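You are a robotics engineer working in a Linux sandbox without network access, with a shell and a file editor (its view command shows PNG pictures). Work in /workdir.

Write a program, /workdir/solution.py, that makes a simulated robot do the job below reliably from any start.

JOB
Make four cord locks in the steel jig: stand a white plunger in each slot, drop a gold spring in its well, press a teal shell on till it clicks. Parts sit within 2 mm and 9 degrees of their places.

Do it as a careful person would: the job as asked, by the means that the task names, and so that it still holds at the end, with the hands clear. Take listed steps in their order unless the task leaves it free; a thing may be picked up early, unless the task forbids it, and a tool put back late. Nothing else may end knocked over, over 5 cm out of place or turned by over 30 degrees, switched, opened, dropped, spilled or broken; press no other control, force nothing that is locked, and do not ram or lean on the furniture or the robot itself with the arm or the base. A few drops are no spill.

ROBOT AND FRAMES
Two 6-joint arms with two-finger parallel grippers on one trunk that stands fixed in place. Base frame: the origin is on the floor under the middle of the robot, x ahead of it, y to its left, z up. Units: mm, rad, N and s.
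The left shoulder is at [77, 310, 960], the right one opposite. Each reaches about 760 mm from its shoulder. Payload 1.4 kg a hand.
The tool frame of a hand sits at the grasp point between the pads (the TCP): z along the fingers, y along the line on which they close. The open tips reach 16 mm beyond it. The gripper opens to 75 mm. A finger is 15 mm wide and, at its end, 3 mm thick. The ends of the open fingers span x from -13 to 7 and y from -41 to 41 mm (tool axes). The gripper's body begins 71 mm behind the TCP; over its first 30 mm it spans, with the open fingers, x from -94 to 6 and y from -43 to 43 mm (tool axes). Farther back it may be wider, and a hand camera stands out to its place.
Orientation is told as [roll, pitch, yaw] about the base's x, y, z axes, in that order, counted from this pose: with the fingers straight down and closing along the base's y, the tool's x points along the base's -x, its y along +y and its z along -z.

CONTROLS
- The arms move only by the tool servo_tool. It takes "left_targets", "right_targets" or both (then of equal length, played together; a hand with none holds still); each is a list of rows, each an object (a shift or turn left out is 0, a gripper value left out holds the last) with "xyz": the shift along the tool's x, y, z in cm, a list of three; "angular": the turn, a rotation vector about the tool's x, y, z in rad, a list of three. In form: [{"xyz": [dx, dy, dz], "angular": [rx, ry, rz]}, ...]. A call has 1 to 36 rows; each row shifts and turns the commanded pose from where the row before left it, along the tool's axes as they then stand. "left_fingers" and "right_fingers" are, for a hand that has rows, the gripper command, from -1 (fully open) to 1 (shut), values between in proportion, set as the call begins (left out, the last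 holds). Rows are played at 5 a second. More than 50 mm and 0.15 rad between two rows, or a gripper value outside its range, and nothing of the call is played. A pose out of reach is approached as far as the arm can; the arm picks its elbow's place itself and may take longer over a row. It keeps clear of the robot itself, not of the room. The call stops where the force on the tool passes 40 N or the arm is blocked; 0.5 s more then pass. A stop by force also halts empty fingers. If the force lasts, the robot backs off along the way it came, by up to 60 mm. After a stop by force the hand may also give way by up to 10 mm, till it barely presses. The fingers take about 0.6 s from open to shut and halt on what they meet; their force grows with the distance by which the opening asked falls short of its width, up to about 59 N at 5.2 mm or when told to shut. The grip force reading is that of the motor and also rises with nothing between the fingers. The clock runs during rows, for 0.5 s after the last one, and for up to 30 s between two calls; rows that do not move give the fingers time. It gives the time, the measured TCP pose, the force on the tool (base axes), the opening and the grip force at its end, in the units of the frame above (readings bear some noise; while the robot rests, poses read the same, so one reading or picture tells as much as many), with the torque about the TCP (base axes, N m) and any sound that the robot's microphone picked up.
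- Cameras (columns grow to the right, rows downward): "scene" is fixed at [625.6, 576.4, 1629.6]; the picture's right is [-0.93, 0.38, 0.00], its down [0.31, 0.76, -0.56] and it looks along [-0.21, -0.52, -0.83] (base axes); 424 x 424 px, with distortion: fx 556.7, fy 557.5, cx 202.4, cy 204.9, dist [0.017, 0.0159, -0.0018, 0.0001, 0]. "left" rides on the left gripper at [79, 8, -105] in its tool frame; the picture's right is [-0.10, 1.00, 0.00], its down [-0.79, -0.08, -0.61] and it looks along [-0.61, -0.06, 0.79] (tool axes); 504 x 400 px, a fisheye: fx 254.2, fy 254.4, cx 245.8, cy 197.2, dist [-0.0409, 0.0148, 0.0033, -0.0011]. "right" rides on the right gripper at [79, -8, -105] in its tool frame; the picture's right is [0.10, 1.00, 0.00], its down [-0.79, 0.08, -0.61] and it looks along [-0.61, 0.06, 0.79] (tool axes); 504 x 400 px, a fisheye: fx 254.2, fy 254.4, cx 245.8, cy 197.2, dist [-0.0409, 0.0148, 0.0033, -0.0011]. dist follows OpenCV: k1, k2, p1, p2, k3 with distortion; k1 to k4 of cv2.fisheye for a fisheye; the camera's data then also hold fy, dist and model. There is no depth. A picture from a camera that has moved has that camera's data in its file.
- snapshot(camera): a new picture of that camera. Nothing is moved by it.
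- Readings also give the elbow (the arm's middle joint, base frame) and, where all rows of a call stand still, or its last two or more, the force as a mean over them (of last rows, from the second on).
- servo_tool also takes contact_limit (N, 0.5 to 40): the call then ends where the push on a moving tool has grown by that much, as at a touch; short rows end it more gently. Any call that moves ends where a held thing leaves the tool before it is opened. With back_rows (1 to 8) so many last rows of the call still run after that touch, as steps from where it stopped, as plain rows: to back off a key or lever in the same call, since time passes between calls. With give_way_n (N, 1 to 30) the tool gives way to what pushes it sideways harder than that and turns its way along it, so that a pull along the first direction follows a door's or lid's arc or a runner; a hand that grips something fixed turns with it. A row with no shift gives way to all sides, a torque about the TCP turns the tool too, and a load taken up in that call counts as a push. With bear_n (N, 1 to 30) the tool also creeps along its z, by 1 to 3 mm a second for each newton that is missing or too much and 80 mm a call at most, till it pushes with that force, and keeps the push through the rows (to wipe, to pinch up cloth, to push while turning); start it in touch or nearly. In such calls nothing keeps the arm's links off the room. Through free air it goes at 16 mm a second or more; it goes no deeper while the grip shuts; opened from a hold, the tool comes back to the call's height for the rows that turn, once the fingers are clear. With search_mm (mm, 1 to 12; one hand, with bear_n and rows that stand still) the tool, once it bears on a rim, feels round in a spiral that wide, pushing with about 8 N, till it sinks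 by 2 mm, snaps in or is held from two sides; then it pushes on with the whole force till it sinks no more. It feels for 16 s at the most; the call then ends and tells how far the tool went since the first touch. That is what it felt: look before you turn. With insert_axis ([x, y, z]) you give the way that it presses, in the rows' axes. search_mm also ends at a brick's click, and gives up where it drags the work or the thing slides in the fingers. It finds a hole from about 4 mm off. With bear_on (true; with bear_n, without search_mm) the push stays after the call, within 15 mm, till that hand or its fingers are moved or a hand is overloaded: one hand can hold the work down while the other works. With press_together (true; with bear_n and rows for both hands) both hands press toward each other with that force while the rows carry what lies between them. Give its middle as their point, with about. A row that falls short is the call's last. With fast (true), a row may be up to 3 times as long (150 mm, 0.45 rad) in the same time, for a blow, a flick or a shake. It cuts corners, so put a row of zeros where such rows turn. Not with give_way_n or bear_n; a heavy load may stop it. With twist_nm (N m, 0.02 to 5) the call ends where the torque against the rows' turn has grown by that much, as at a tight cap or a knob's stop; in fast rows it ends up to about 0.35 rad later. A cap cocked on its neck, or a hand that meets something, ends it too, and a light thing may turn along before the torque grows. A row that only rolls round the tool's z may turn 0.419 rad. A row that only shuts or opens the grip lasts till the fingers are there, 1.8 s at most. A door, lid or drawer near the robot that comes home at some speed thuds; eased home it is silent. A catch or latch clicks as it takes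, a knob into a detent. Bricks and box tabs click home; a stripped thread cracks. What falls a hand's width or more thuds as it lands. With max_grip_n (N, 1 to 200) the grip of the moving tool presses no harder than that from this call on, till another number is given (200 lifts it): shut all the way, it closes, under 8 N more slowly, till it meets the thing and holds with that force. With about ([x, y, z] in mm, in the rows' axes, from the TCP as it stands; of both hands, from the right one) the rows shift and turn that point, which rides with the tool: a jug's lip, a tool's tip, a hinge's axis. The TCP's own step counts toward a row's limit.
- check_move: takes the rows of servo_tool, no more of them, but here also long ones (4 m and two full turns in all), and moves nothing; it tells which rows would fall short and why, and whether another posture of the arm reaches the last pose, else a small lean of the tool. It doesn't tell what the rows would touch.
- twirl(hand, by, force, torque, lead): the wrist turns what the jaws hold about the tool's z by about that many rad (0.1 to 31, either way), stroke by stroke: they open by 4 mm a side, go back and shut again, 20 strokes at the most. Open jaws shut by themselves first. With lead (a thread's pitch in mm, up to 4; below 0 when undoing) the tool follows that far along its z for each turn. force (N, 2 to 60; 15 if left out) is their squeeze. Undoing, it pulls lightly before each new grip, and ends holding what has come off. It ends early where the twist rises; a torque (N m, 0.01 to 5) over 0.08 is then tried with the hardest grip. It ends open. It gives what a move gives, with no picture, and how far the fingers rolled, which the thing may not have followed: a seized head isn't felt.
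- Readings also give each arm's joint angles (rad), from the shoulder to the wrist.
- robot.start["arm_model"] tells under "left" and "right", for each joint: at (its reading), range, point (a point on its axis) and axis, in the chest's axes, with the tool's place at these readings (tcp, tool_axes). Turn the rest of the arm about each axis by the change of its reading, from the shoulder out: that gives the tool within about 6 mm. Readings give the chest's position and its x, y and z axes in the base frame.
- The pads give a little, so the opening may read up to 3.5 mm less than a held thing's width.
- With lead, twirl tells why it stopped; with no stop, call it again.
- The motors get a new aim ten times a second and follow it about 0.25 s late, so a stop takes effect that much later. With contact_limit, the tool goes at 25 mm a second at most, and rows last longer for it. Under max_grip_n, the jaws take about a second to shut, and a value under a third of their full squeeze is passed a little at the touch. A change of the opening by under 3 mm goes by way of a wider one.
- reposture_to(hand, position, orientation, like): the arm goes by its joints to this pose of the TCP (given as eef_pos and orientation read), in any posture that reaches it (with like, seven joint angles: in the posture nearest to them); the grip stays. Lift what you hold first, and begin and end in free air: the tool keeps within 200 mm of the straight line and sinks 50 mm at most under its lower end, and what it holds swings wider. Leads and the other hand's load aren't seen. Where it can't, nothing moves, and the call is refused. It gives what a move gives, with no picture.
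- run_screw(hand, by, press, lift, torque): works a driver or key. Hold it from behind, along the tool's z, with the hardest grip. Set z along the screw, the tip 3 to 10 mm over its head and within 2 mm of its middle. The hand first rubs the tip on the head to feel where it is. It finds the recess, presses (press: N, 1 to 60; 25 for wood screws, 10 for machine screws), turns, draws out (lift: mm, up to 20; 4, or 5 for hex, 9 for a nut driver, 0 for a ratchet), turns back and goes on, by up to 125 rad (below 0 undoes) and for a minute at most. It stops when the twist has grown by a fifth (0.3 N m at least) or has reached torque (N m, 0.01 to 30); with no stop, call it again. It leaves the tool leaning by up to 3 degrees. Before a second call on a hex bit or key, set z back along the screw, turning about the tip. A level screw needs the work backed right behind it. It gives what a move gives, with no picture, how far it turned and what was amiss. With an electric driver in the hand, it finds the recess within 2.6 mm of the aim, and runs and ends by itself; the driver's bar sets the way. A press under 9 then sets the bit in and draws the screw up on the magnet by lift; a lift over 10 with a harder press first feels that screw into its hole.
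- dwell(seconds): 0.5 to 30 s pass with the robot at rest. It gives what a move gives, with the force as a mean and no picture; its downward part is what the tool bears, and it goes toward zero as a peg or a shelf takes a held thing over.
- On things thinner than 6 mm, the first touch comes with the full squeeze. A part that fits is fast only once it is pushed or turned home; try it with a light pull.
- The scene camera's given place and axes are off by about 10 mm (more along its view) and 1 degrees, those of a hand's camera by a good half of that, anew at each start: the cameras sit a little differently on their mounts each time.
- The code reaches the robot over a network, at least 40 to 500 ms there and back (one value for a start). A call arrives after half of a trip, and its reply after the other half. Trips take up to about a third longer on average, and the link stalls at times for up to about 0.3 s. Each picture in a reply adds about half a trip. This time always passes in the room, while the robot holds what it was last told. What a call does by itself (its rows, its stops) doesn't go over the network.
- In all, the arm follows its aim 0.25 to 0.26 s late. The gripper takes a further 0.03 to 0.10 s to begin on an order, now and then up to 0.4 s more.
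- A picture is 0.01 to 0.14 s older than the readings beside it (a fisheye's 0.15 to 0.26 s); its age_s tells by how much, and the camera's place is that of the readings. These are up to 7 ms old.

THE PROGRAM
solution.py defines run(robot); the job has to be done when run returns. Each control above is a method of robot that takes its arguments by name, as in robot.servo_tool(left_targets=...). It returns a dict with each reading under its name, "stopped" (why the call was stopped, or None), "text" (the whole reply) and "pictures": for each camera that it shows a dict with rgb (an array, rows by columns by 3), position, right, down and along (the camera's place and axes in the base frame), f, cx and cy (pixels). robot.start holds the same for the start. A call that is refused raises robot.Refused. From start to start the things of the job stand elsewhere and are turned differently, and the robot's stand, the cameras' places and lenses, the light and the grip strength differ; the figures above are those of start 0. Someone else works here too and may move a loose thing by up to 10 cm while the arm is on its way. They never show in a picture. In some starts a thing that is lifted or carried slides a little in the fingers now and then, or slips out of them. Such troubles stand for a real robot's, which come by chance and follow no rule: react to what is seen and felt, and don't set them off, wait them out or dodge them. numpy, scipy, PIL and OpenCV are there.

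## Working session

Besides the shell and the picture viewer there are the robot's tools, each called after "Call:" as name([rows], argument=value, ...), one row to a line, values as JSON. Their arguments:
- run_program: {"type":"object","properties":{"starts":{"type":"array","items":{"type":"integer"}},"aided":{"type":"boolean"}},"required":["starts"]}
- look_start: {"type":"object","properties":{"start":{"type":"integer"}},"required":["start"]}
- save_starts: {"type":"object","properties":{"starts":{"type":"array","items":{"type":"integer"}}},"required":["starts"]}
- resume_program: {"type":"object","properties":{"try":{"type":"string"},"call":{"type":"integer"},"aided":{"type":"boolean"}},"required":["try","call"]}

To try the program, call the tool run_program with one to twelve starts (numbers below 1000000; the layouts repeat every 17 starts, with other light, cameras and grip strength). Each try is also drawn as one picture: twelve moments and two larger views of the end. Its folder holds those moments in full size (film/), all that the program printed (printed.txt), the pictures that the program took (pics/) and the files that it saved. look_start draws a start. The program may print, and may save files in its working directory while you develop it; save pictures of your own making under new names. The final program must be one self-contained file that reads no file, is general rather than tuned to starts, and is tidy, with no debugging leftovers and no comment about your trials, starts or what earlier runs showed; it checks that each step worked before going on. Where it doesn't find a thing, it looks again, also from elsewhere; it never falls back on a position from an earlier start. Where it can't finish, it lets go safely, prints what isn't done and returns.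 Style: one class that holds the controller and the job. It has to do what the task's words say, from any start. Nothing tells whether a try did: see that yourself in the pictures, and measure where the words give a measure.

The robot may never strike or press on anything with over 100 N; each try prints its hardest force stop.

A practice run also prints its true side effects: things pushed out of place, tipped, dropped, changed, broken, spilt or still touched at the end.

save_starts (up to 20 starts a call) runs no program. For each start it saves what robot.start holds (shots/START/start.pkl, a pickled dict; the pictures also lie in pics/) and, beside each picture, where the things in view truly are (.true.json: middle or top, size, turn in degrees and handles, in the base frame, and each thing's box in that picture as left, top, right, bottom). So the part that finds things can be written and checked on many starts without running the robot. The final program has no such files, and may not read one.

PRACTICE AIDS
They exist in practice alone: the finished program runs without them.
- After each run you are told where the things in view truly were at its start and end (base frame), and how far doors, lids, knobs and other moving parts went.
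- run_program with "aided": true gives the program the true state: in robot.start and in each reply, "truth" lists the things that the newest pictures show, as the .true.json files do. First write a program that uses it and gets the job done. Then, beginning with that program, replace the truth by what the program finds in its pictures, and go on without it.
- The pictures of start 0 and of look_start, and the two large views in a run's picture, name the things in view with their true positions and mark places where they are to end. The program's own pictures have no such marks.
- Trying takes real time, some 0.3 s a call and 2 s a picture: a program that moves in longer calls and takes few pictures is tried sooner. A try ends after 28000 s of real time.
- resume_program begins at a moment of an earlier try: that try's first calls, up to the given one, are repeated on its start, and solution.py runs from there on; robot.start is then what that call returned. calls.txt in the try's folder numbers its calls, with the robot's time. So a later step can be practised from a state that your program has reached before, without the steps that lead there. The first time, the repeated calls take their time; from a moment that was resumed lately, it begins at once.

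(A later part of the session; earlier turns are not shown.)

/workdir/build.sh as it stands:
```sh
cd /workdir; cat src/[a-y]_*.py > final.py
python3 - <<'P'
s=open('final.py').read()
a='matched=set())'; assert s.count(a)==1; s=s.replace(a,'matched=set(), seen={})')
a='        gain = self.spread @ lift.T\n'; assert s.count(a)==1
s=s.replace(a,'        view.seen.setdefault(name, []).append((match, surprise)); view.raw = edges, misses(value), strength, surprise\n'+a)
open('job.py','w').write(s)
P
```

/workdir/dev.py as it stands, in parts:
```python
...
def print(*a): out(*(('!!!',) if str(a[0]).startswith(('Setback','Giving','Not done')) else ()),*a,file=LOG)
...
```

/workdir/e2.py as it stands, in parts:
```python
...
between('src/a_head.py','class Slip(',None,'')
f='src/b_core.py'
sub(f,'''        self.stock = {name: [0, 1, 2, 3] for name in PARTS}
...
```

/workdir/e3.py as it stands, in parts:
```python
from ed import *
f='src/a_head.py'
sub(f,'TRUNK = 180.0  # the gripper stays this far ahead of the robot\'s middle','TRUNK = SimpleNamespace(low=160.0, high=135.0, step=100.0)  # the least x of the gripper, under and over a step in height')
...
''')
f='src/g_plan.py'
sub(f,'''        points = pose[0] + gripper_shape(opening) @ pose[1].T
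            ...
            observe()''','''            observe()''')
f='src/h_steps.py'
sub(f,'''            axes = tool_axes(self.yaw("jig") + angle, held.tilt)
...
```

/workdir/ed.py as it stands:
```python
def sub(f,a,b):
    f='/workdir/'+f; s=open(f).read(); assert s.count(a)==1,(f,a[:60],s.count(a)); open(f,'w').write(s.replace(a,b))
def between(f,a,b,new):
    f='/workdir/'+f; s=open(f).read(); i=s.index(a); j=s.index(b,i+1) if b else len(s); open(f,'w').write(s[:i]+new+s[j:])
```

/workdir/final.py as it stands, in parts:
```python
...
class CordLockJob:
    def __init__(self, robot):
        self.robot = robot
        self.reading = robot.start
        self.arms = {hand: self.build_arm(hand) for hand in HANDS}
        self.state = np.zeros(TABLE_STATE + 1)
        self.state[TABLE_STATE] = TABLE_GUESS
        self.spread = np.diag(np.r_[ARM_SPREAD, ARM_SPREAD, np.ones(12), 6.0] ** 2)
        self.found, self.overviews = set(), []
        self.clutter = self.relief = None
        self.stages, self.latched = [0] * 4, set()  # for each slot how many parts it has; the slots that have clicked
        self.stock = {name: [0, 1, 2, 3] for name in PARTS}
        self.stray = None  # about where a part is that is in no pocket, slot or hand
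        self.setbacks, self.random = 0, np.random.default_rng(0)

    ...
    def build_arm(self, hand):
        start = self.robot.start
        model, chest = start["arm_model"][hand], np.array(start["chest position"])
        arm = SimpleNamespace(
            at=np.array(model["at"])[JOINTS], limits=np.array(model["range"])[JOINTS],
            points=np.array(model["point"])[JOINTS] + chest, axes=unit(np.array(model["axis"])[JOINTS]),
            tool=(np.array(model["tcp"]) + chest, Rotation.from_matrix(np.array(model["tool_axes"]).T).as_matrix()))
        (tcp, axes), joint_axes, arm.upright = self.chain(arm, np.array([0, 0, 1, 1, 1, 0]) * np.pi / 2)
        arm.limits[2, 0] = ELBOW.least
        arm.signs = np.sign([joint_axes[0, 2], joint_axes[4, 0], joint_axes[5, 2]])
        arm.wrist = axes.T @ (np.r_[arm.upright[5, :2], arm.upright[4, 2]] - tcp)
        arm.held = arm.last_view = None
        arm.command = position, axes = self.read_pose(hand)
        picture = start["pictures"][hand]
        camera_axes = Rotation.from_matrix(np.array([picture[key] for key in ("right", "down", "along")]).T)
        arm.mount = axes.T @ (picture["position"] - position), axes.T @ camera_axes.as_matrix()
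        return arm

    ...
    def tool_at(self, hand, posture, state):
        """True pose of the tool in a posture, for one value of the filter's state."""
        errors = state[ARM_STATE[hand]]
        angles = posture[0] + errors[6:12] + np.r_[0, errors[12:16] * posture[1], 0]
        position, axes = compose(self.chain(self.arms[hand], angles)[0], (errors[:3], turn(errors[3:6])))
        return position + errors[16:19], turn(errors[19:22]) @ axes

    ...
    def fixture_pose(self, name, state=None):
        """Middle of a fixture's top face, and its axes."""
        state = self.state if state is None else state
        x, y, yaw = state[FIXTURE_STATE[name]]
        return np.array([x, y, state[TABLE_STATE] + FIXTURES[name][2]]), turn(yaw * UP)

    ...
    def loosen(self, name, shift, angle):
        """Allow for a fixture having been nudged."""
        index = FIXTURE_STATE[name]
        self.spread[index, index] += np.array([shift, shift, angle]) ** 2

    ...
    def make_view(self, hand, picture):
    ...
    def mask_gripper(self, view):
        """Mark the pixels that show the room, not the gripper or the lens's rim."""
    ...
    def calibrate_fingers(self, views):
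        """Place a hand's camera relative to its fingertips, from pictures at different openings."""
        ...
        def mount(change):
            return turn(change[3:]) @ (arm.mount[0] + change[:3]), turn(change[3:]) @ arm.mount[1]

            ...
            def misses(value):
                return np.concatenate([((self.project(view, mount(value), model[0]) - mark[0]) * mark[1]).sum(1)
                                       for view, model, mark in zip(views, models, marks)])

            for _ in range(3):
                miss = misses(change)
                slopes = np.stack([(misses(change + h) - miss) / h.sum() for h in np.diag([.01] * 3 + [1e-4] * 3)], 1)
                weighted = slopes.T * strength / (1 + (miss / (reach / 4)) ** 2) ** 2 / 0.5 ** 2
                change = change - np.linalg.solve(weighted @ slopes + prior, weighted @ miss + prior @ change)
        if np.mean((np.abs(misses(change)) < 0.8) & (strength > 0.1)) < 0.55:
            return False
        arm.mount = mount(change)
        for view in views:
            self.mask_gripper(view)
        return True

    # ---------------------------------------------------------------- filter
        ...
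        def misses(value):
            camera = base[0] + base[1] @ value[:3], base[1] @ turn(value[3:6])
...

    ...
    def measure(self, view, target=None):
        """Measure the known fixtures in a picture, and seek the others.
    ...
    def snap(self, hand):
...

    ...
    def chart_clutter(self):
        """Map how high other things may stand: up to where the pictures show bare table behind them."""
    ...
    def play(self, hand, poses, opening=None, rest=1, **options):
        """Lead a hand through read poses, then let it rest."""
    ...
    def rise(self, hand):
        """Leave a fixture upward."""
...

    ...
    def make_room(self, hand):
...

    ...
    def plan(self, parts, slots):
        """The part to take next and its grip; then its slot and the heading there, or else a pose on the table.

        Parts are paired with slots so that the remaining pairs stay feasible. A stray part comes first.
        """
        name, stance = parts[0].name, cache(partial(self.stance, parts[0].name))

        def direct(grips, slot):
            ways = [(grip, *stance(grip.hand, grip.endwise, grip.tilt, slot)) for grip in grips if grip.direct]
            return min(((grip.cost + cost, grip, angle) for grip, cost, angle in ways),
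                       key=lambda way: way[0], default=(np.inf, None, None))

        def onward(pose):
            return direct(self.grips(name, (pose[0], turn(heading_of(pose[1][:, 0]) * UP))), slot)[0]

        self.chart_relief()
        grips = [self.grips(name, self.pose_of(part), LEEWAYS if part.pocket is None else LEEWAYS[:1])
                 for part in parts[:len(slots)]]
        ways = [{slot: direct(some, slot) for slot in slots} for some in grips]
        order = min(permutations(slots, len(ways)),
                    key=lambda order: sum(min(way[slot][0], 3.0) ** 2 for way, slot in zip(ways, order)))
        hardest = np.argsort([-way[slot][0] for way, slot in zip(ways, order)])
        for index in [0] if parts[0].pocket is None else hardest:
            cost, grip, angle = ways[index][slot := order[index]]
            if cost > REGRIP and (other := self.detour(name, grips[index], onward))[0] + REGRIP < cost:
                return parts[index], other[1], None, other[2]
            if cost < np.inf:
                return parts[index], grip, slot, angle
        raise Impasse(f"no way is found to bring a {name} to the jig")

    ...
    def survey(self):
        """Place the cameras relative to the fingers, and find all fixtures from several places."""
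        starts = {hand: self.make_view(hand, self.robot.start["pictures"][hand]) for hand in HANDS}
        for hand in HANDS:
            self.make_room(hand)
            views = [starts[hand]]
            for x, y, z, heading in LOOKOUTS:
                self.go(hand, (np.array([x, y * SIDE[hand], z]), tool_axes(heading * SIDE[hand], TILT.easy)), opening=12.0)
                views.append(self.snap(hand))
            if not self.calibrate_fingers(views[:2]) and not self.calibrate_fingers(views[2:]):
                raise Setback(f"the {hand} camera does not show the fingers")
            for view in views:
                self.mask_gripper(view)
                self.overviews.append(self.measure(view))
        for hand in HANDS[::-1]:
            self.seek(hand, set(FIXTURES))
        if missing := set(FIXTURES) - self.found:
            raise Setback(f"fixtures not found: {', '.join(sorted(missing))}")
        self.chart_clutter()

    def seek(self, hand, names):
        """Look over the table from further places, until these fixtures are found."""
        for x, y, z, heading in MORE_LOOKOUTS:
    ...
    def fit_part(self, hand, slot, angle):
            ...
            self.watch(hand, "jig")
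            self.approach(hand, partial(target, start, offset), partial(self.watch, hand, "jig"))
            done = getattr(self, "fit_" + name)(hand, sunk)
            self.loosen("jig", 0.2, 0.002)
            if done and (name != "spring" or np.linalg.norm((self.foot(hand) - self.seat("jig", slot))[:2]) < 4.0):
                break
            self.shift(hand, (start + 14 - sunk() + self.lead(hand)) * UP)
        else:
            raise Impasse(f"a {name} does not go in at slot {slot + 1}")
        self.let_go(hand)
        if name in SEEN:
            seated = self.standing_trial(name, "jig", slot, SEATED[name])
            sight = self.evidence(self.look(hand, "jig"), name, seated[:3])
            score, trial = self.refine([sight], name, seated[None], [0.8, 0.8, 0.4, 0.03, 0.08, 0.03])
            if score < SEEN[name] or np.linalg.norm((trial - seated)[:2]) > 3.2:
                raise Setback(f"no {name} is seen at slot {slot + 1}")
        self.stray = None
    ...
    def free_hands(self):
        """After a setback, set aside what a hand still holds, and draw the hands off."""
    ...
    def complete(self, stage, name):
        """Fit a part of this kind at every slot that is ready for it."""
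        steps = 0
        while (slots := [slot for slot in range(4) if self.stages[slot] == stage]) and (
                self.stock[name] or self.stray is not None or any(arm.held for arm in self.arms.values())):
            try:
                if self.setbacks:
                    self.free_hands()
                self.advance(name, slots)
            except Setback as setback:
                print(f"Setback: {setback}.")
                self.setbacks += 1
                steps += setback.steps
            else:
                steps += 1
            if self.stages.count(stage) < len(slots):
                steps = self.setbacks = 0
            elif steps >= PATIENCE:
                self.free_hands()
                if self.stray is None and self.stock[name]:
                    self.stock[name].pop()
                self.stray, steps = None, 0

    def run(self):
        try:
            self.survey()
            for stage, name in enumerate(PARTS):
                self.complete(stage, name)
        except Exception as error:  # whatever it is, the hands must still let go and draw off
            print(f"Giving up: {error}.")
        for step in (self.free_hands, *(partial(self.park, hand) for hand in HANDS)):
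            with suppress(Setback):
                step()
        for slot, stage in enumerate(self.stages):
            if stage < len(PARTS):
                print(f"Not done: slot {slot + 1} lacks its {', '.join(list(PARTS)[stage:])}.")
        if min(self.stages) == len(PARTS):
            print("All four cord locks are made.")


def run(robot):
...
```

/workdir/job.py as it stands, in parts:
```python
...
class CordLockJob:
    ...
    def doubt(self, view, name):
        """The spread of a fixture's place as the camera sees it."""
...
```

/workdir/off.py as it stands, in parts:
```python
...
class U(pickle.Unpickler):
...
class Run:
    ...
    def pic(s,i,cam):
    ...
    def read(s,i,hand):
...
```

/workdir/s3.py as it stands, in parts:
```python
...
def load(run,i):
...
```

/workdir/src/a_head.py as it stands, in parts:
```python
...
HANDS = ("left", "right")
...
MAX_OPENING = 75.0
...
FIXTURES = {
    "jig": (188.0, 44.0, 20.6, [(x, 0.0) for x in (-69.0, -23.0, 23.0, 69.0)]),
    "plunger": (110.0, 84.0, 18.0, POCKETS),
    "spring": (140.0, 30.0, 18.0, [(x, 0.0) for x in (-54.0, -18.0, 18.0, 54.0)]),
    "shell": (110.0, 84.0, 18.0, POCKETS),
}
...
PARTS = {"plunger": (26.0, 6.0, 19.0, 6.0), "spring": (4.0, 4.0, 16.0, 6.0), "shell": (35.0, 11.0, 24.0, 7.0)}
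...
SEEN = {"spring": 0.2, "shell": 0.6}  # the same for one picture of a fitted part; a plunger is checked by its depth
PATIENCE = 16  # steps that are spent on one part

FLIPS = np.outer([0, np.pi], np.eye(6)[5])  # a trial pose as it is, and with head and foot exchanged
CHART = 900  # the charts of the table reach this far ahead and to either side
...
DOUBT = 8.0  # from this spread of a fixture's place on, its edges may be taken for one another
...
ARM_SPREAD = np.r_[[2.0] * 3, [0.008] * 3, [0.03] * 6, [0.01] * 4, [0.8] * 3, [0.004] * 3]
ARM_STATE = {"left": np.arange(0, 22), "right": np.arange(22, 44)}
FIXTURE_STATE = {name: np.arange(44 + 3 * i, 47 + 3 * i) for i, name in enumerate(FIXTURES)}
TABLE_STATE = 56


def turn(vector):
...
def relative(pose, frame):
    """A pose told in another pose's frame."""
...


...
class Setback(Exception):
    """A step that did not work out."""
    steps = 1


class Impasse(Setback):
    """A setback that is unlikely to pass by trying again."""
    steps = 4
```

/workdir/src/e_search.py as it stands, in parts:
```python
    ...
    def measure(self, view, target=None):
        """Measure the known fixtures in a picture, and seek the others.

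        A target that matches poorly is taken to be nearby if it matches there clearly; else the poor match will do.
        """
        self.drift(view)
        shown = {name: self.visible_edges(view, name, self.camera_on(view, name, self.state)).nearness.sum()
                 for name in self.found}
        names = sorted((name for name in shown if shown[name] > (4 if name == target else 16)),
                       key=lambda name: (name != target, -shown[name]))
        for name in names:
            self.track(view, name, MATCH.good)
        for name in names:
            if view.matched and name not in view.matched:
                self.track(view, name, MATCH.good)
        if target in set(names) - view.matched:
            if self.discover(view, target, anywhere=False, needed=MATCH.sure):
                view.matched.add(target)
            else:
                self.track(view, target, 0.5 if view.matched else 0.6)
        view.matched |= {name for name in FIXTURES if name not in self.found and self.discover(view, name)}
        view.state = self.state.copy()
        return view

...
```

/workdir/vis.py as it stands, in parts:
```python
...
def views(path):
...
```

```bash
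cd /workdir; cat /tmp/r4_029_start1012_0.txt /tmp/r4_029_start1013_0.txt /tmp/r4_029_start1020_4.txt | cut -c1-200; export OMP_NUM_THREADS=1 OPENBLAS_NUM_THREADS=1; (python3 r4.py 025_start10{00..11} > /tmp/a.txt 2>&1 & python3 r4.py 029_start10{12..23}:1 > /tmp/b.txt 2>&1; wait); cat /tmp/a.txt /tmp/b.txt | cut -c1-260
```

```text
calib True [-2.95  0.74  1.86]
000_left jig,she,spr, jig[370.  44.]-87 she[ 369. -156.]76 spr[288.  50.]-73 z740.7 jig:0.97/0.8 spr:0.87/0.3 she:0.81/0.2
004_left jig,plu,spr, jig[370.  47.]-89 plu[266. 204.]85 she[ 363. -153.]74 spr[288.  56.]-75 z737.8 jig:0.96/1.9,0.96/1.9 spr:0.96/0.6,0.96/0.6 plu:0.99/0.6
006_left jig, jig[372.  46.]-90 plu[269. 204.]84 she[ 362. -155.]73 spr[289.  57.]-76 z737.7 jig:0.99/1.6
009_left jig,she,spr, jig[369.  46.]-90 plu[265. 203.]85 she[ 358. -167.]73 spr[287.  56.]-76 z736.6 jig:0.96/1.8 spr:0.95/0.5 she:0.95/1.2,0.95/1.2
011_left jig,plu,she,spr, jig[370.  46.]-89 plu[265. 203.]85 she[ 360. -167.]73 spr[288.  56.]-75 z736.7 jig:0.94/1.3 spr:0.96/0.6 plu:0.94/0.9 she:0.97/0.7
calib True [-1.83 11.2   1.44]
000_right jig,she,spr, jig[366.  41.]-90 plu[264. 200.]84 she[ 352. -173.]72 spr[284.  52.]-76 z737.2 jig:0.94/1.2,0.94/1.2 she:0.97/1.1 spr:0.83/0.3
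015_right jig,she, jig[368.  43.]-90 plu[265. 201.]85 she[ 356. -171.]73 spr[286.  53.]-76 z736.2 jig:0.90/1.1 she:0.98/1.2
018_right jig,she,spr, jig[368.  42.]-90 plu[264. 200.]85 she[ 356. -172.]73 spr[285.  52.]-76 z736.0 jig:0.94/1.6 she:0.99/1.5 spr:0.95/0.3
020_right jig,plu,she,spr, jig[367.  40.]-90 plu[264. 198.]84 she[ 354. -175.]72 spr[285.  50.]-76 z735.7 jig:0.95/2.1 spr:0.97/0.9 she:0.98/1.1 plu:0.97/0.5
023_right jig,plu,she,spr, jig[367.  40.]-90 plu[264. 198.]84 she[ 354. -175.]72 spr[285.  50.]-76 z735.9 jig:0.93/1.3 spr:0.96/0.8 plu:0.98/0.8 she:0.97/0.5
calib True [ 6.68 -0.74 -3.43]
000_left jig,she,spr, jig[355. -21.]-85 she[ 341. -234.]-85 spr[266. -24.]-86 z738.2 jig:0.96/1.1,0.61/1.7 plu:0.68/0.5 spr:0.94/0.6 she:0.78/0.2
004_left jig,plu,spr, jig[350.  -1.]-87 plu[288. 185.]69 she[ 326. -212.]-87 spr[259.  -2.]-88 z733.6 jig:0.96/2.4,0.96/2.4 spr:0.92/0.6 plu:0.99/1.5
006_left jig,plu,spr, jig[344.  -4.]-89 plu[287. 182.]67 she[ 316. -216.]-88 spr[254.  -4.]-90 z734.9 jig:0.98/2.1 plu:0.99/1.1 spr:0.95/0.6
009_left jig,plu,she,spr, jig[342.  -4.]-89 plu[286. 183.]67 she[ 312. -229.]-89 spr[252.  -3.]-90 z735.8 jig:0.98/1.7 spr:0.97/0.4 plu:0.98/0.6 she:0.97/1.5,0.97/1.5
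011_left jig,plu,she,spr, jig[343.  -3.]-89 plu[286. 184.]67 she[ 315. -229.]-89 spr[253.  -3.]-90 z736.1 jig:0.97/1.0 spr:0.96/0.9 plu:0.97/1.4 she:0.94/0.5
calib True [-5.57  3.92  0.07]
000_right jig,she,spr, jig[347.  -2.]-88 plu[288. 185.]68 she[ 320. -228.]-88 spr[256.  -2.]-89 z737.2 jig:0.97/1.3,0.97/1.3 she:0.98/0.6 spr:0.95/1.5
015_right jig,she,spr, jig[353.   4.]-87 plu[291. 189.]69 she[ 331. -222.]-87 spr[263.   2.]-88 z736.0 jig:0.82/1.3,0.82/1.3 she:0.98/1.4 spr:0.85/1.0
018_right jig,she, jig[354.   4.]-87 plu[291. 190.]69 she[ 332. -222.]-87 spr[263.   2.]-88 z735.7 jig:0.97/0.9 she:0.89/0.5
020_right jig,plu,she,spr, jig[353.   3.]-87 plu[291. 189.]69 she[ 331. -222.]-87 spr[263.   2.]-88 z735.9 jig:0.94/2.1 spr:0.97/1.4 plu:0.97/0.9 she:0.98/0.7
023_right jig,plu,she,spr, jig[353.   3.]-87 plu[291. 189.]69 she[ 330. -222.]-87 spr[263.   2.]-88 z736.6 jig:0.94/0.8 spr:0.96/1.2 plu:0.98/1.2 she:0.98/1.5
calib True [ 2.56  3.09 -4.33]
000_left   z740.0 
004_left spr, spr[574. 124.]88 z739.7 spr:0.83/0.5
006_left plu,she, plu[506. 301.]-58 she[ 524. -114.]89 spr[583. 132.]86 z741.9 spr:0.86/0.4,0.86/0.4 plu:0.98/1.4 she:0.96/0.7
009_left plu,spr, plu[501. 303.]-58 she[ 516. -110.]89 spr[571. 129.]86 z741.2 spr:0.92/1.0,0.92/1.0 plu:0.95/1.0
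011_left  plu[501. 303.]-58 she[ 516. -110.]89 spr[571. 129.]86 z741.2 she:0.65/2.0,0.41/2.0
calib True [ 4.33  0.6  -5.33]
000_right jig, jig[ 586. -140.]89 plu[501. 303.]-58 she[ 516. -110.]89 spr[571. 129.]86 z741.1 jig:0.87/0.7
015_right she, jig[ 603. -130.]88 plu[501. 304.]-58 she[ 517. -110.]89 spr[572. 130.]87 z740.7 jig:0.71/0.8,0.58/1.0 she:0.93/1.3,0.93/1.3
018_right jig, jig[ 592. -129.]89 plu[502. 306.]-58 she[ 521. -108.]90 spr[574. 133.]87 z742.4 jig:0.96/2.0,0.93/0.9 she:0.80/1.5,0.80/1.5
020_right she, jig[ 594. -132.]90 plu[501. 305.]-58 she[ 521. -110.]91 spr[573. 131.]87 z741.7 jig:0.59/2.8,0.48/2.0 she:0.96/1.6
023_right  jig[ 594. -132.]90 plu[501. 305.]-58 she[ 521. -110.]91 spr[573. 131.]87 z741.7 
027_left plu, jig[ 594. -133.]90 plu[501. 305.]-58 she[ 521. -111.]91 spr[573. 131.]87 z742.1 plu:0.99/1.3
030_left plu, jig[ 594. -133.]90 plu[502. 305.]-58 she[ 521. -111.]91 spr[574. 131.]87 z741.1 plu:0.99/1.4
037_left plu, jig[ 594. -133.]90 plu[502. 305.]-58 she[ 521. -111.]91 spr[574. 131.]87 z740.9 plu:0.99/1.2
042_left plu, jig[ 594. -133.]90 plu[502. 305.]-58 she[ 521. -111.]91 spr[574. 131.]87 z740.9 plu:0.99/0.8
047_left plu, jig[ 594. -133.]90 plu[501. 305.]-58 she[ 520. -111.]91 spr[574. 131.]87 z740.8 plu:0.99/1.7
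052_left spr, jig[ 593. -131.]90 plu[500. 306.]-58 she[ 519. -109.]91 spr[571. 132.]87 z739.7 spr:0.97/1.2 jig:0.66/1.8,0.66/1.8
069_left spr, jig[ 592. -129.]90 plu[500. 307.]-58 she[ 518. -108.]91 spr[570. 133.]87 z739.5 spr:0.94/0.9 jig:0.77/2.1,0.77/2.1
074_left spr, jig[ 592. -129.]90 plu[499. 307.]-58 she[ 519. -107.]91 spr[571. 135.]87 z739.1 spr:0.96/2.2 jig:0.40/0.3,0.40/0.3
079_left jig,plu,she,spr, jig[ 592. -137.]86 plu[500. 294.]-60 she[ 505. -121.]88 spr[565. 119.]85 z740.3 jig:0.95/4.6,0.95/4.6 plu:0.96/0.9 spr:0.94/0.6 she:0.97/1.6
084_left jig,she,spr, jig[ 592. -136.]86 plu[500. 295.]-60 she[ 505. -121.]88 spr[565. 119.]85 z740.2 spr:0.97/1.2 jig:0.87/0.6 she:0.88/0.5
091_right spr, jig[ 593. -136.]86 plu[500. 295.]-60 she[ 505. -120.]88 spr[565. 120.]85 z740.7 jig:0.42/1.0,0.25/2.0 spr:0.86/2.0,0.86/2.0 plu:0.54/3.3,0.54/3.3 she:0.32/2.0,0.32/2.0
093_right  jig[ 593. -136.]86 plu[500. 295.]-60 she[ 505. -120.]88 spr[565. 120.]85 z740.7 plu:0.58/1.2,0.58/1.2 jig:0.68/1.5,0.67/1.6 spr:0.54/1.7,0.54/1.7 she:0.36/0.9
025_start1000 ji-pl -0/1 ji-sp 1/1 pl-sp -1/1 missing {'shell'}  13s
025_start1001 ji-pl 0/0 ji-sp 1/0 ji-sh 1/1 pl-sp 0/0 pl-sh 0/1 sp-sh 0/1 missing   4s
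025_start1002 ji-pl 1/1 ji-sp -1/0 ji-sh -1/1 pl-sp 1/0 pl-sh -1/1 sp-sh -2/1 missing   8s
025_start1003 ji-pl 2/3 ji-sp 1/3 ji-sh -2/1 pl-sp 1/1 pl-sh 1/3 sp-sh -0/3 missing   8s
025_start1004 ji-pl 0/0 ji-sp -0/0 ji-sh 1/0 pl-sp 0/0 pl-sh 1/1 sp-sh 0/1 missing   5s
025_start1005 ji-pl -1/0 ji-sp -1/0 ji-sh 1/0 pl-sp -1/0 pl-sh 0/1 sp-sh 1/1 missing   6s
025_start1006 ji-pl -0/0 ji-sp -0/0 ji-sh -0/0 pl-sp -1/1 pl-sh -1/1 sp-sh -0/0 missing   4s
025_start1007 ji-pl 0/0 ji-sp 0/0 ji-sh 1/1 pl-sp -1/0 pl-sh -0/1 sp-sh 1/0 missing   4s
025_start1008 ji-pl -1/1 ji-sp -1/0 ji-sh -1/1 pl-sp 1/1 pl-sh -2/1 sp-sh -2/1 missing   11s
025_start1009 ji-pl 1/1 ji-sp 0/1 ji-sh 3/1 pl-sp 1/1 pl-sh 5/2 sp-sh 8/2!! missing   8s
025_start1010 ji-pl -1/0 ji-sp -0/0 ji-sh -0/0 pl-sp -1/0 pl-sh -1/1 sp-sh -0/1 missing   4s
025_start1011 ji-pl -0/0 ji-sp -0/0 ji-sh 0/0 pl-sp -1/0 pl-sh 0/1 sp-sh 0/1 missing   8s
029_start1012:1 ji-pl -1/0 ji-sp -0/0 ji-sh -0/0 pl-sp -1/0 pl-sh -1/1 sp-sh -0/0 missing   4s
029_start1013:1 ji-sp -1/0 ji-sh 1/0 sp-sh 1/0 missing   4s
029_start1014:1 ji-pl -1/1 ji-sp -0/0 ji-sh -0/1 pl-sp -1/1 pl-sh -1/1 sp-sh -0/1 missing   9s
029_start1015:1 ji-pl 1/0 ji-sp 1/0 ji-sh 1/1 pl-sp 0/0 pl-sh 2/1 sp-sh 1/1 missing   4s
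029_start1016:1 ji-pl -0/0 ji-sp 1/1 ji-sh 1/1 pl-sp -0/0 pl-sh 0/1 sp-sh 0/0 missing   4s
029_start1017:1 ji-pl -0/1 ji-sp 0/1 pl-sp 0/1 missing {'shell'}  13s
029_start1018:1 ji-pl 0/0 ji-sp 1/0 ji-sh 3/1 pl-sp 1/1 pl-sh 2/1 sp-sh 2/1 missing   4s
029_start1019:1 ji-pl 1/1 ji-sp -1/1 pl-sp 0/0 missing {'shell'}  13s
029_start1020:1 ji-pl 2/4 ji-sp -0/4 ji-sh -1/1 pl-sp 2/1 pl-sh 1/4 sp-sh -1/4 missing   10s
029_start1021:1 ji-pl 0/0 ji-sp -0/0 ji-sh 1/0 pl-sp 0/0 pl-sh 1/1 sp-sh 0/1 missing   5s
029_start1022:1 ji-pl -0/0 ji-sp -0/0 ji-sh -0/0 pl-sp -1/0 pl-sh -0/1 sp-sh 0/1 missing   6s
029_start1023:1 ji-pl -1/0 ji-sp -0/0 ji-sh -0/0 pl-sp -1/1 pl-sh -1/1 sp-sh -0/0 missing   7s
```

```bash
cd /workdir; for d in runs/025_* runs/029_* runs/031_*; do echo "$d $(stat -c %y $d/solution.py | cut -c12-19) $(stat -c %y $d/calls.txt | cut -c12-19) $(ls -tr --time-style=+%T -l $d/pics | sed -n '2p;$p' | awk '{print $6}' | tr '\n' ' ') $(tail -1 $d/calls.txt | cut -d' ' -f1-2)"; done
python3 - <<'E'
from ed import *
f='src/e_search.py'
sub(f,'''                       key=lambda name: (name != target, -shown[name]))''','''                       key=lambda name: (name != target, max(self.doubt(view, name), DOUBT), -shown[name]))''')
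E
sh build.sh; export OMP_NUM_THREADS=1 OPENBLAS_NUM_THREADS=1; (python3 r4.py 029_start1020:{4,3,9}:12 025_start1009 > /tmp/a.txt 2>&1 & python3 r4.py 029_start1020:{8,10,11}:12 > /tmp/b.txt 2>&1; wait); cat /tmp/a.txt /tmp/b.txt /tmp/r4_025_start1009_0.txt | cut -c1-260
```

```text
runs/025_start1000 00:20:21 00:00:00 00:00:00 00:00:00  637 812.3
runs/025_start1001 00:22:11 00:00:00 00:00:00 00:00:00  517 659.9
runs/025_start1002 00:20:19 00:00:00 00:00:00 00:00:00  525 613.6
runs/025_start1003 00:21:13 00:00:00 00:00:00 00:00:00  681 981.8
runs/025_start1004 00:20:20 00:00:00 00:00:00 00:00:00  514 696.1
runs/025_start1005 00:21:13 00:00:00 00:00:00 00:00:00  517 617.2
runs/025_start1006 00:20:19 00:00:00 00:00:00 00:00:00  518 557.6
runs/025_start1007 00:21:12 00:00:00 00:00:00 00:00:00  771 1086.3
runs/025_start1008 00:22:07 00:00:00 00:00:00 00:00:00  536 663.1
runs/025_start1009 00:22:11 00:00:00 00:00:00 00:00:00  627 685.0
runs/025_start1010 00:22:11 00:00:00 00:00:00 00:00:00  518 520.7
runs/025_start1011 00:21:13 00:00:00 00:00:00 00:00:00  558 584.8
runs/029_start1012 03:07:01 00:00:00 00:00:00 00:00:00  1122 2467.7
runs/029_start1013 03:05:25 00:00:00 00:00:00 00:00:00  1385 2868.9
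runs/029_start1014 03:05:25 00:00:00 00:00:00 00:00:00  621 675.1
runs/029_start1015 03:05:25 00:00:00 00:00:00 00:00:00  527 654.4
runs/029_start1016 03:05:25 00:00:00 00:00:00 00:00:00  732 861.7
runs/029_start1017 03:06:12 00:00:00 00:00:00 00:00:00  686 1001.5
runs/029_start1018 03:07:04 00:00:00 00:00:00 00:00:00  532 664.0
runs/029_start1019 03:06:12 00:00:00 00:00:00 00:00:00  540 625.2
runs/029_start1020 03:07:00 00:00:00 00:00:00 00:00:00  4496 8167.7
runs/029_start1021 03:07:03 00:00:00 00:00:00 00:00:00  522 619.7
runs/029_start1022 03:06:09 00:00:00 00:00:00 00:00:00  536 697.0
runs/029_start1023 03:06:09 00:00:00 00:00:00 00:00:00  526 599.7
runs/031_start1020 06:37:56 00:00:00 00:00:00 00:00:00  107 178.1
029_start1020:4:12 ji-pl 1/4 ji-sp -0/4 ji-sh -1/1 pl-sp 2/1 pl-sh 1/4 sp-sh -1/4 missing  | ji-pl 2/1 ji-sp 0/1 ji-sh 0/0 pl-sp 1/1 pl-sh 2/1 sp-sh 1/1 missing  10s
029_start1020:3:12 ji-pl 2/4 ji-sp -0/4 ji-sh -1/1 pl-sp 2/1 pl-sh 1/4 sp-sh -1/4 missing  | ji-pl 2/1 ji-sp 0/1 ji-sh 0/0 pl-sp 1/1 pl-sh 2/1 sp-sh 1/1 missing  11s
029_start1020:9:12 ji-pl 1/4 ji-sp -1/4 ji-sh -1/1 pl-sp 2/1 pl-sh 0/4 sp-sh -1/4 missing  | ji-pl 1/1 ji-sp 0/1 ji-sh 0/0 pl-sp 1/1 pl-sh 2/1 sp-sh 1/1 missing  11s
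025_start1009 ji-pl 0/1 ji-sp 0/1 ji-sh 3/1 pl-sp 1/1 pl-sh 5/2 sp-sh 8/2!! missing   8s
029_start1020:8:12 ji-pl 2/4 ji-sp -0/4 ji-sh -1/1 pl-sp 2/1 pl-sh 1/4 sp-sh -1/4 missing  | ji-pl 1/1 ji-sp 0/1 ji-sh 0/0 pl-sp 1/1 pl-sh 2/1 sp-sh 1/1 missing  11s
029_start1020:10:12 ji-pl 1/4 ji-sp -0/4 ji-sh -1/1 pl-sp 2/1 pl-sh 1/4 sp-sh -1/4 missing  | ji-pl 2/1 ji-sp 0/1 ji-sh 0/0 pl-sp 1/1 pl-sh 2/1 sp-sh 1/1 missing  11s
029_start1020:11:12 ji-pl 1/4 ji-sp -1/4 ji-sh -1/1 pl-sp 2/1 pl-sh 0/4 sp-sh -1/4 missing  | ji-pl 1/1 ji-sp 0/1 ji-sh 0/0 pl-sp 1/1 pl-sh 2/1 sp-sh 1/1 missing  11s
calib True [-3.31  1.01  0.57]
000_left   z740.0 
004_left plu,spr, plu[477. 193.]-77 spr[388. -10.]67 z740.1 plu:0.94/0.4 spr:0.91/0.4
006_left jig,plu,spr, jig[577. -82.]3 plu[482. 195.]-78 spr[392.  -7.]66 z740.1 spr:0.93/0.8,0.93/0.8 plu:0.95/0.6 jig:0.95/0.6
008_left plu,spr, jig[574. -80.]4 plu[476. 195.]-77 spr[389.  -8.]67 z739.6 spr:0.96/1.4 plu:0.98/0.7
011_left jig,spr, jig[575. -80.]4 plu[477. 195.]-77 spr[389.  -8.]67 z740.0 spr:0.90/1.1 jig:0.95/0.6
calib True [ 2.16 -0.95 -6.27]
000_right she,spr, jig[570. -86.]3 plu[476. 191.]-78 she[ 583. -228.]84 spr[386. -11.]66 z739.7 spr:0.94/2.4,0.94/2.4 she:0.92/1.2
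015_right jig,spr, jig[569. -87.]3 plu[476. 189.]-78 she[ 582. -229.]84 spr[385. -12.]66 z739.4 spr:0.94/0.4,0.94/0.4 jig:0.95/0.5
018_right jig,spr, jig[569. -88.]3 plu[475. 188.]-78 she[ 581. -230.]84 spr[385. -13.]66 z739.6 jig:0.95/1.2 spr:0.97/1.0 she:0.65/1.0,0.65/1.0
020_right jig,spr, jig[566. -93.]3 plu[474. 185.]-78 she[ 577. -234.]84 spr[382. -16.]66 z739.2 jig:0.94/1.2 spr:0.97/1.0 she:0.58/1.2,0.58/1.2
023_right plu,spr, jig[566. -93.]2 plu[475. 185.]-79 she[ 577. -235.]84 spr[382. -16.]66 z738.8 spr:0.94/0.7 plu:0.95/1.0
```

```bash
cd /workdir; python3 - <<'E'
from ed import *
sub('src/a_head.py','''PATIENCE = 16  # steps that are spent on one part
''','''PATIENCE = 16  # steps that are spent on one part
TIME_LIMIT = 2000.0  # seconds after which no further step is begun
''')
sub('src/a_head.py','''TABLE_STATE = 56
''','''TABLE_STATE = 56
PRIOR = np.diag(np.r_[ARM_SPREAD, ARM_SPREAD, [20.0, 20.0, 0.08] * len(FIXTURES), 6.0] ** 2)
''')
sub('src/a_head.py','''    """A step that did not work out."""
    steps = 1


class Impasse(Setback):
    """A setback that is unlikely to pass by trying again."""
    steps = 4
''','''    """A step that did not work out; one that is unlikely to pass by trying again counts as several steps."""

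    def __init__(self, reason, steps=1):
        super().__init__(reason)
        self.steps = steps
''')
f='src/b_core.py'
sub(f,'''        self.spread = np.diag(np.r_[ARM_SPREAD, ARM_SPREAD, np.ones(12), 6.0] ** 2)
        self.found, self.overviews = set(), []
''','''        self.spread = PRIOR.copy()
        self.found, self.overviews, self.surveyed = set(), [], False
''')
sub(f,"        arm.held = arm.last_view = None\n","        arm.held, arm.last_view, arm.calibrated = None, None, False\n")
f='src/c_vision.py'
sub(f,'''        if np.mean((np.abs(misses(change)) < 0.8) & (strength > 0.1)) < 0.55:
            return False
        arm.mount = mount(change)
        for view in views:
            self.mask_gripper(view)
        return True
''','''        if np.mean((np.abs(misses(change)) < 0.8) & (strength > 0.1)) < 0.55:
            return False
        arm.mount, arm.calibrated = mount(change), True
        return True
''')
sub('src/g_plan.py','''raise Impasse(f"no way is found to bring a {name} to the jig")''','''raise Setback(f"no way is found to bring a {name} to the jig", steps=4)''')
f='src/h_steps.py'
sub(f,'''raise Impasse(f"a {name} does not go in at slot {slot + 1}")''','''raise Setback(f"a {name} does not go in at slot {slot + 1}", steps=4)''')
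sub(f,'''        self.stray = None
        raise Setback(f"a {name} is lost")''','''        raise Setback(f"a {name} is lost", steps=8)''')
sub(f,'''        """Place the cameras relative to the fingers, and find all fixtures from several places."""
        starts = {hand: self.make_view(hand, self.robot.start["pictures"][hand]) for hand in HANDS}
        for hand in HANDS:
            self.make_room(hand)
''','''        """Place the cameras relative to the fingers, and find all fixtures from several places; earlier measures are dropped."""
        starts = {}
        for hand in HANDS:
            self.rise(hand)
            self.play(hand, [], opening=MAX_OPENING, rest=4)
            starts[hand] = self.snap(hand)
            self.state[ARM_STATE[hand]] = 0.0
        self.spread = PRIOR.copy()
        for hand in HANDS:
            self.make_room(hand)
''')
sub(f,'''            if not self.calibrate_fingers(views[:2]) and not self.calibrate_fingers(views[2:]):
''','''            if not (self.calibrate_fingers(views[:2]) or self.calibrate_fingers(views[2:]) or self.arms[hand].calibrated):
''')
sub(f,'''        self.chart_clutter()

''','''        self.chart_clutter()
        self.surveyed = True

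''')
sub(f,'''        """Fit a part of this kind at every slot that is ready for it."""
        steps = 0
        while (slots := [slot for slot in range(4) if self.stages[slot] == stage]) and (
                self.stock[name] or self.stray is not None or any(arm.held for arm in self.arms.values())):
            try:
                if self.setbacks:
                    self.free_hands()
                self.advance(name, slots)
            except Setback as setback:
                print(f"Setback: {setback}.")
                self.setbacks += 1
                steps += setback.steps
''','''        """Fit a part of this kind at every slot that is ready for it; grave or repeated setbacks call for a new survey."""
        steps = 0
        while (slots := [slot for slot in range(4) if self.stages[slot] == stage]) and (
                self.stock[name] or self.stray is not None or any(arm.held for arm in self.arms.values())):
            if self.reading["time_s"] > self.robot.start["time_s"] + TIME_LIMIT:
                raise Setback("it takes too long")
            try:
                if self.setbacks:
                    self.free_hands()
                if not self.surveyed:
                    self.survey()
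                self.advance(name, slots)
            except Setback as setback:
                print(f"Setback: {setback}.")
                self.setbacks += 1
                self.surveyed &= setback.steps == 1 and self.setbacks % 4 != 3
                steps += setback.steps
''')
sub(f,'''            self.survey()
            for stage, name in enumerate(PARTS):''','''            for stage, name in enumerate(PARTS):''')
E
grep -n "Impasse" src/*.py; python3 -c "
import pickle; s=pickle.load(open('shots/0/start.pkl','rb')); print(s['time_s'])"
cat > x15.py <<'E'
def go(J,r):
    adv=J.advance; count=[0]
    def advance(name,slots):
        count[0]+=1
        if sum(J.stages)==1 and count[0]<20:
            count[0]=20; J.state[FIXTURE_STATE['jig'][1]]+=22; J.state[FIXTURE_STATE['plunger'][0]]-=12
            raise Setback('forced',steps=4)
        if count[0]>21: raise RuntimeError('end of test')
        adv(name,slots)
    J.advance=advance; J.run()
E
sh mk.sh x15.py; python3 -m pyflakes final.py; ls -d runs/02[3678]_* | tr '\n' ' '
cat > r5.py <<'E'
from off import *
import re
cv2.setNumThreads(1)
for name in sys.argv[1:]:
    t0=time.time(); R=Run(name); J=R.J; T={int(m[1]):m[2] for m in re.finditer(r'look (\d+) \w (\w+)',open(R.dir+'/dev.txt').read())}
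    raw=[n for n in U(open(R.dir+'/notes.pkl','rb')).load() if n[0]=='look']; state,spread,found=J.state.copy(),J.spread.copy(),set(); bad=[]; E=[]; nd=0
    for n in raw:
        i,hand=n[1],n[2]; J.reading=next(r for _,_,r in R.L[i::-1] if 'left_eef_pos' in r); a=J.arms[hand]; a.mount=n[4]
        J.stages,J.stock,a.held,_=copy.deepcopy(n[7][:4]); tg=None if T[i]=='None' else T[i]
        v=J.make_view(hand,R.pic(i,hand))
        if tg and tg not in J.found: bad.append(f'{i}:{tg} unfound'); break
        if tg: J.loosen(tg,0.4,0.004); nd+=J.doubt(v,tg)>DOUBT
        J.measure(v,tg)
        if tg:
            def rel(s):
                p=relative(J.tool_at(hand,v.posture,s),J.fixture_pose(tg,s))[0]; return p
            p,q=rel(J.state),rel(n[3]); e=min(np.linalg.norm(p-q),np.linalg.norm(p*[-1,-1,1]-q)); E.append(e)
            if tg not in v.matched or e>2.0: bad.append(f"{i}{hand[0]}:{tg} e{e:.1f} {'' if tg in v.matched else 'NOMATCH'} z{p[2]:.0f}")
    print(name,len(E),f'med {np.median(E):.2f} max {max(E):.1f} doubtful {nd}',bad[:10],f'{time.time()-t0:.0f}s',flush=True)
E
export OMP_NUM_THREADS=1 OPENBLAS_NUM_THREADS=1; L=$(for d in $(ls -d runs/0[12]*_* | tac); do [ -f $d/notes.pkl ] && [ $(wc -l < $d/calls.txt) -gt 400 ] && echo ${d#runs/}; done | head -24); echo $L; (nohup python3 r5.py $(echo "$L" | sed -n '1~2p') > /tmp/a.txt 2>&1 &); (nohup python3 r5.py $(echo "$L" | sed -n '2~2p') > /tmp/b.txt 2>&1 &); sleep 20; cat /tmp/a.txt /tmp/b.txt
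```

```text
0.0
runs/023_start101 runs/023_start103 runs/023_start104 runs/023_start105 runs/023_start106 runs/023_start107 runs/023_start109 runs/023_start110 runs/023_start111 runs/023_start113 runs/023_start114 runs/023_start115 runs/026_start110 runs/026_start115 runs/026_start123 runs/026_start128 runs/027_start129 runs/027_start130 runs/027_start131 runs/027_start132 runs/027_start133 runs/027_start134 runs/027_start135 runs/027_start136 runs/028_start140 runs/028_start141 runs/028_start142 runs/028_start144 runs/028_start147 runs/028_start149 runs/028_start150 runs/028_start157 028_start157 028_start150 028_start149 028_start147 028_start144 028_start142 028_start141 028_start140 027_start136 027_start135 027_start134 027_start133 027_start132 027_start131 027_start130 027_start129 026_start128 026_start123 026_start110 024_start127 024_start126 024_start125 024_start124 024_start123
python3.13: No module named pyflakes
```

```bash
cd /workdir; sleep 25; cat /tmp/a.txt /tmp/b.txt
```

```text
028_start157 123 med 0.09 max 0.7 doubtful 0 [] 26s
028_start150 117 med 0.15 max 2.4 doubtful 0 ['23l:plunger e2.4  z118'] 43s
```

Call:
run_program(starts=[1012,1013,1020,1009], aided=true)

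```text
start 1012: the program ran to its end; ended at 253 s after 148 calls; force stops 0; side effects: none; picture: runs/032_start1012/film.png
truly, at the start (base frame, mm): steel jig middle [365.0, 40.0, 750.0], turned -90.0 degrees; white plunger middle [240.0, 231.0, 762.0], turned -95.0 degrees; white plunger middle [235.0, 171.0, 762.0], turned -95.0 degrees; white plunger middle [288.0, 226.0, 762.0], turned -95.0 degrees; white plunger middle [282.0, 167.0, 762.0], turned -95.0 degrees; teal shell middle [338.0, -139.0, 763.0], turned -107.0 degrees; teal shell middle [320.0, -196.0, 763.0], turned -107.0 degrees; teal shell middle [384.0, -153.0, 763.0], turned -107.0 degrees; teal shell middle [366.0, -211.0, 763.0], turned -107.0 degrees; lid middle [510.0, 100.0, 799.0], turned 98.0 degrees; plunger holder middle [261.0, 199.0, 749.0], turned -95.0 degrees; spring holder middle [282.0, 50.0, 749.0], turned -76.0 degrees; lidded box for finished locks middle [510.0, 100.0, 770.0], turned 98.0 degrees; shell holder middle [352.0, -175.0, 749.0], turned -107.0 degrees; finished teal lock middle [245.0, -120.0, 746.0], turned -78.0 degrees; clear bag of shells middle [597.0, 408.0, 752.0]
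truly, at the end (base frame, mm): steel jig middle [365.0, 40.0, 750.0], turned -90.0 degrees; white plunger middle [241.0, 231.0, 762.0], turned -95.0 degrees; white plunger middle [365.0, -29.0, 765.0], turned -90.0 degrees; gold spring middle [278.0, 68.0, 760.0], turned 174.0 degrees; white plunger middle [289.0, 226.0, 762.0], turned -95.0 degrees; gold spring middle [286.0, 33.0, 760.0], turned -116.0 degrees; white plunger middle [365.0, 109.0, 765.0], turned -91.0 degrees; gold spring middle [295.0, -2.0, 760.0], turned -46.0 degrees; teal shell middle [338.0, -139.0, 763.0], turned -107.0 degrees; teal shell middle [320.0, -196.0, 763.0], turned -107.0 degrees; teal shell middle [384.0, -153.0, 763.0], turned -107.0 degrees; teal shell middle [366.0, -211.0, 763.0], turned -107.0 degrees; plunger holder middle [262.0, 199.0, 749.0], turned -95.0 degrees; shell holder middle [352.0, -175.0, 749.0], turned -107.0 degrees; clear bag of shells middle [597.0, 408.0, 752.0]; finished teal lock middle [245.0, -120.0, 746.0], turned -78.0 degrees
END stages [1, 0, 0, 1] calls 149

start 1013: the program ran to its end; ended at 217 s after 133 calls; force stops 0; side effects: none; picture: runs/032_start1013/film.png
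truly, at the start (base frame, mm): steel jig middle [365.0, -10.0, 750.0], turned -90.0 degrees; white plunger middle [302.0, 216.0, 762.0], turned -114.0 degrees; white plunger middle [277.0, 162.0, 762.0], turned -114.0 degrees; white plunger middle [346.0, 197.0, 762.0], turned -114.0 degrees; white plunger middle [321.0, 142.0, 762.0], turned -114.0 degrees; teal shell middle [308.0, -204.0, 763.0], turned -90.0 degrees; teal shell middle [308.0, -264.0, 763.0], turned -90.0 degrees; teal shell middle [356.0, -203.0, 763.0], turned -90.0 degrees; teal shell middle [356.0, -263.0, 763.0], turned -90.0 degrees; shell holder middle [332.0, -233.0, 749.0], turned -90.0 degrees; spring holder middle [274.0, -7.0, 749.0], turned -91.0 degrees; finished teal lock middle [245.0, -170.0, 746.0], turned -78.0 degrees; plunger holder middle [312.0, 179.0, 749.0], turned -114.0 degrees; lid middle [510.0, 50.0, 799.0], turned 98.0 degrees; lidded box for finished locks middle [510.0, 50.0, 770.0], turned 98.0 degrees; ink pad middle [570.0, -250.0, 748.0], turned 90.0 degrees
truly, at the end (base frame, mm): steel jig middle [365.0, -10.0, 750.0], turned -90.0 degrees; white plunger middle [365.0, -33.0, 765.0], turned 90.0 degrees; gold spring middle [275.0, 47.0, 760.0], turned 89.0 degrees; white plunger middle [277.0, 162.0, 762.0], turned -114.0 degrees; gold spring middle [275.0, 11.0, 760.0], turned 159.0 degrees; white plunger middle [346.0, 197.0, 762.0], turned -114.0 degrees; gold spring middle [274.0, -25.0, 760.0], turned -131.0 degrees; white plunger middle [365.0, -79.0, 765.0], turned -90.0 degrees; gold spring middle [274.0, -61.0, 760.0], turned -61.0 degrees; teal shell middle [308.0, -204.0, 763.0], turned -90.0 degrees; teal shell middle [308.0, -264.0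, 763.0], turned -90.0 degrees; teal shell middle [356.0, -203.0, 763.0], turned -90.0 degrees; teal shell middle [356.0, -263.0, 763.0], turned -90.0 degrees; shell holder middle [332.0, -233.0, 749.0], turned -90.0 degrees; plunger holder middle [312.0, 179.0, 749.0], turned -114.0 degrees; finished teal lock middle [245.0, -170.0, 746.0], turned -78.0 degrees
END stages [0, 0, 1, 1] calls 134

start 1020: the program ran to its end; ended at 298 s after 176 calls; force stops 0; side effects: none; picture: runs/032_start1020/film.png
truly, at the start (base frame, mm): steel jig middle [590.0, -129.0, 750.0], turned -93.0 degrees; white plunger middle [456.0, 313.0, 762.0], turned -59.0 degrees; white plunger middle [487.0, 261.0, 762.0], turned -59.0 degrees; white plunger middle [497.0, 337.0, 762.0], turned -59.0 degrees; white plunger middle [528.0, 286.0, 762.0], turned -59.0 degrees; teal shell middle [479.0, -84.0, 763.0], turned -91.0 degrees; teal shell middle [478.0, -144.0, 763.0], turned -91.0 degrees; teal shell middle [527.0, -84.0, 763.0], turned -91.0 degrees; teal shell middle [526.0, -144.0, 763.0], turned -91.0 degrees; finished teal lock middle [395.0, -70.0, 746.0], turned -78.0 degrees; shell holder middle [503.0, -114.0, 749.0], turned -91.0 degrees; narrow yellow prong middle [368.0, 663.0, 745.0], turned -94.0 degrees; plunger holder middle [492.0, 299.0, 749.0], turned -59.0 degrees; spring holder middle [560.0, 126.0, 749.0], turned -94.0 degrees
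truly, at the end (base frame, mm): steel jig middle [590.0, -129.0, 750.0], turned -93.0 degrees; white plunger middle [587.0, -198.0, 765.0], turned 87.0 degrees; white plunger middle [486.0, 261.0, 762.0], turned -59.0 degrees; gold spring middle [561.0, 144.0, 760.0], turned 156.0 degrees; white plunger middle [445.0, 0.0, 749.0], turned -94.0 degrees; gold spring middle [558.0, 108.0, 760.0], turned -134.0 degrees; white plunger middle [527.0, 286.0, 762.0], turned -59.0 degrees; gold spring middle [555.0, 72.0, 760.0], turned -64.0 degrees; teal shell middle [479.0, -84.0, 763.0], turned -91.0 degrees; teal shell middle [478.0, -144.0, 763.0], turned -91.0 degrees; teal shell middle [527.0, -84.0, 763.0], turned -91.0 degrees; teal shell middle [526.0, -144.0, 763.0], turned -91.0 degrees; plunger holder middle [491.0, 299.0, 749.0], turned -59.0 degrees
END stages [1, 0, 0, 0] calls 177

start 1009: the program ran to its end; ended at 272 s after 184 calls; force stops 0; side effects: none; picture: runs/032_start1009/film.png
truly, at the start (base frame, mm): steel jig middle [570.0, -79.0, 750.0], turned -176.0 degrees; white plunger middle [441.0, 219.0, 762.0], turned -77.0 degrees; white plunger middle [455.0, 161.0, 762.0], turned -77.0 degrees; white plunger middle [488.0, 230.0, 762.0], turned -77.0 degrees; white plunger middle [502.0, 172.0, 762.0], turned -77.0 degrees; teal shell middle [555.0, -186.0, 763.0], turned -94.0 degrees; teal shell middle [550.0, -246.0, 763.0], turned -94.0 degrees; teal shell middle [603.0, -190.0, 763.0], turned -94.0 degrees; teal shell middle [598.0, -250.0, 763.0], turned -94.0 degrees; finished teal lock middle [395.0, -170.0, 746.0], turned -78.0 degrees; spring holder middle [385.0, -7.0, 749.0], turned -113.0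 degrees; narrow yellow prong middle [368.0, 563.0, 745.0], turned -94.0 degrees; shell holder middle [576.0, -218.0, 749.0], turned -94.0 degrees; plunger holder middle [472.0, 196.0, 749.0], turned -77.0 degrees; lid middle [660.0, 50.0, 799.0], turned 98.0 degrees
truly, at the end (base frame, mm): steel jig middle [570.0, -79.0, 750.0], turned -176.0 degrees; white plunger middle [442.0, 219.0, 762.0], turned -77.0 degrees; white plunger middle [639.0, -74.0, 765.0], turned -176.0 degrees; white plunger middle [593.0, -77.0, 765.0], turned 3.0 degrees; white plunger middle [502.0, 172.0, 762.0], turned -77.0 degrees; teal shell middle [555.0, -186.0, 763.0], turned -94.0 degrees; teal shell middle [550.0, -246.0, 763.0], turned -94.0 degrees; teal shell middle [603.0, -190.0, 763.0], turned -94.0 degrees; teal shell middle [598.0, -250.0, 763.0], turned -94.0 degrees; narrow yellow prong middle [368.0, 563.0, 745.0], turned -94.0 degrees; finished teal lock middle [395.0, -170.0, 746.0], turned -78.0 degrees; plunger holder middle [472.0, 196.0, 749.0], turned -77.0 degrees; shell holder middle [576.0, -218.0, 749.0], turned -94.0 degrees
END stages [0, 0, 1, 1] calls 185
```

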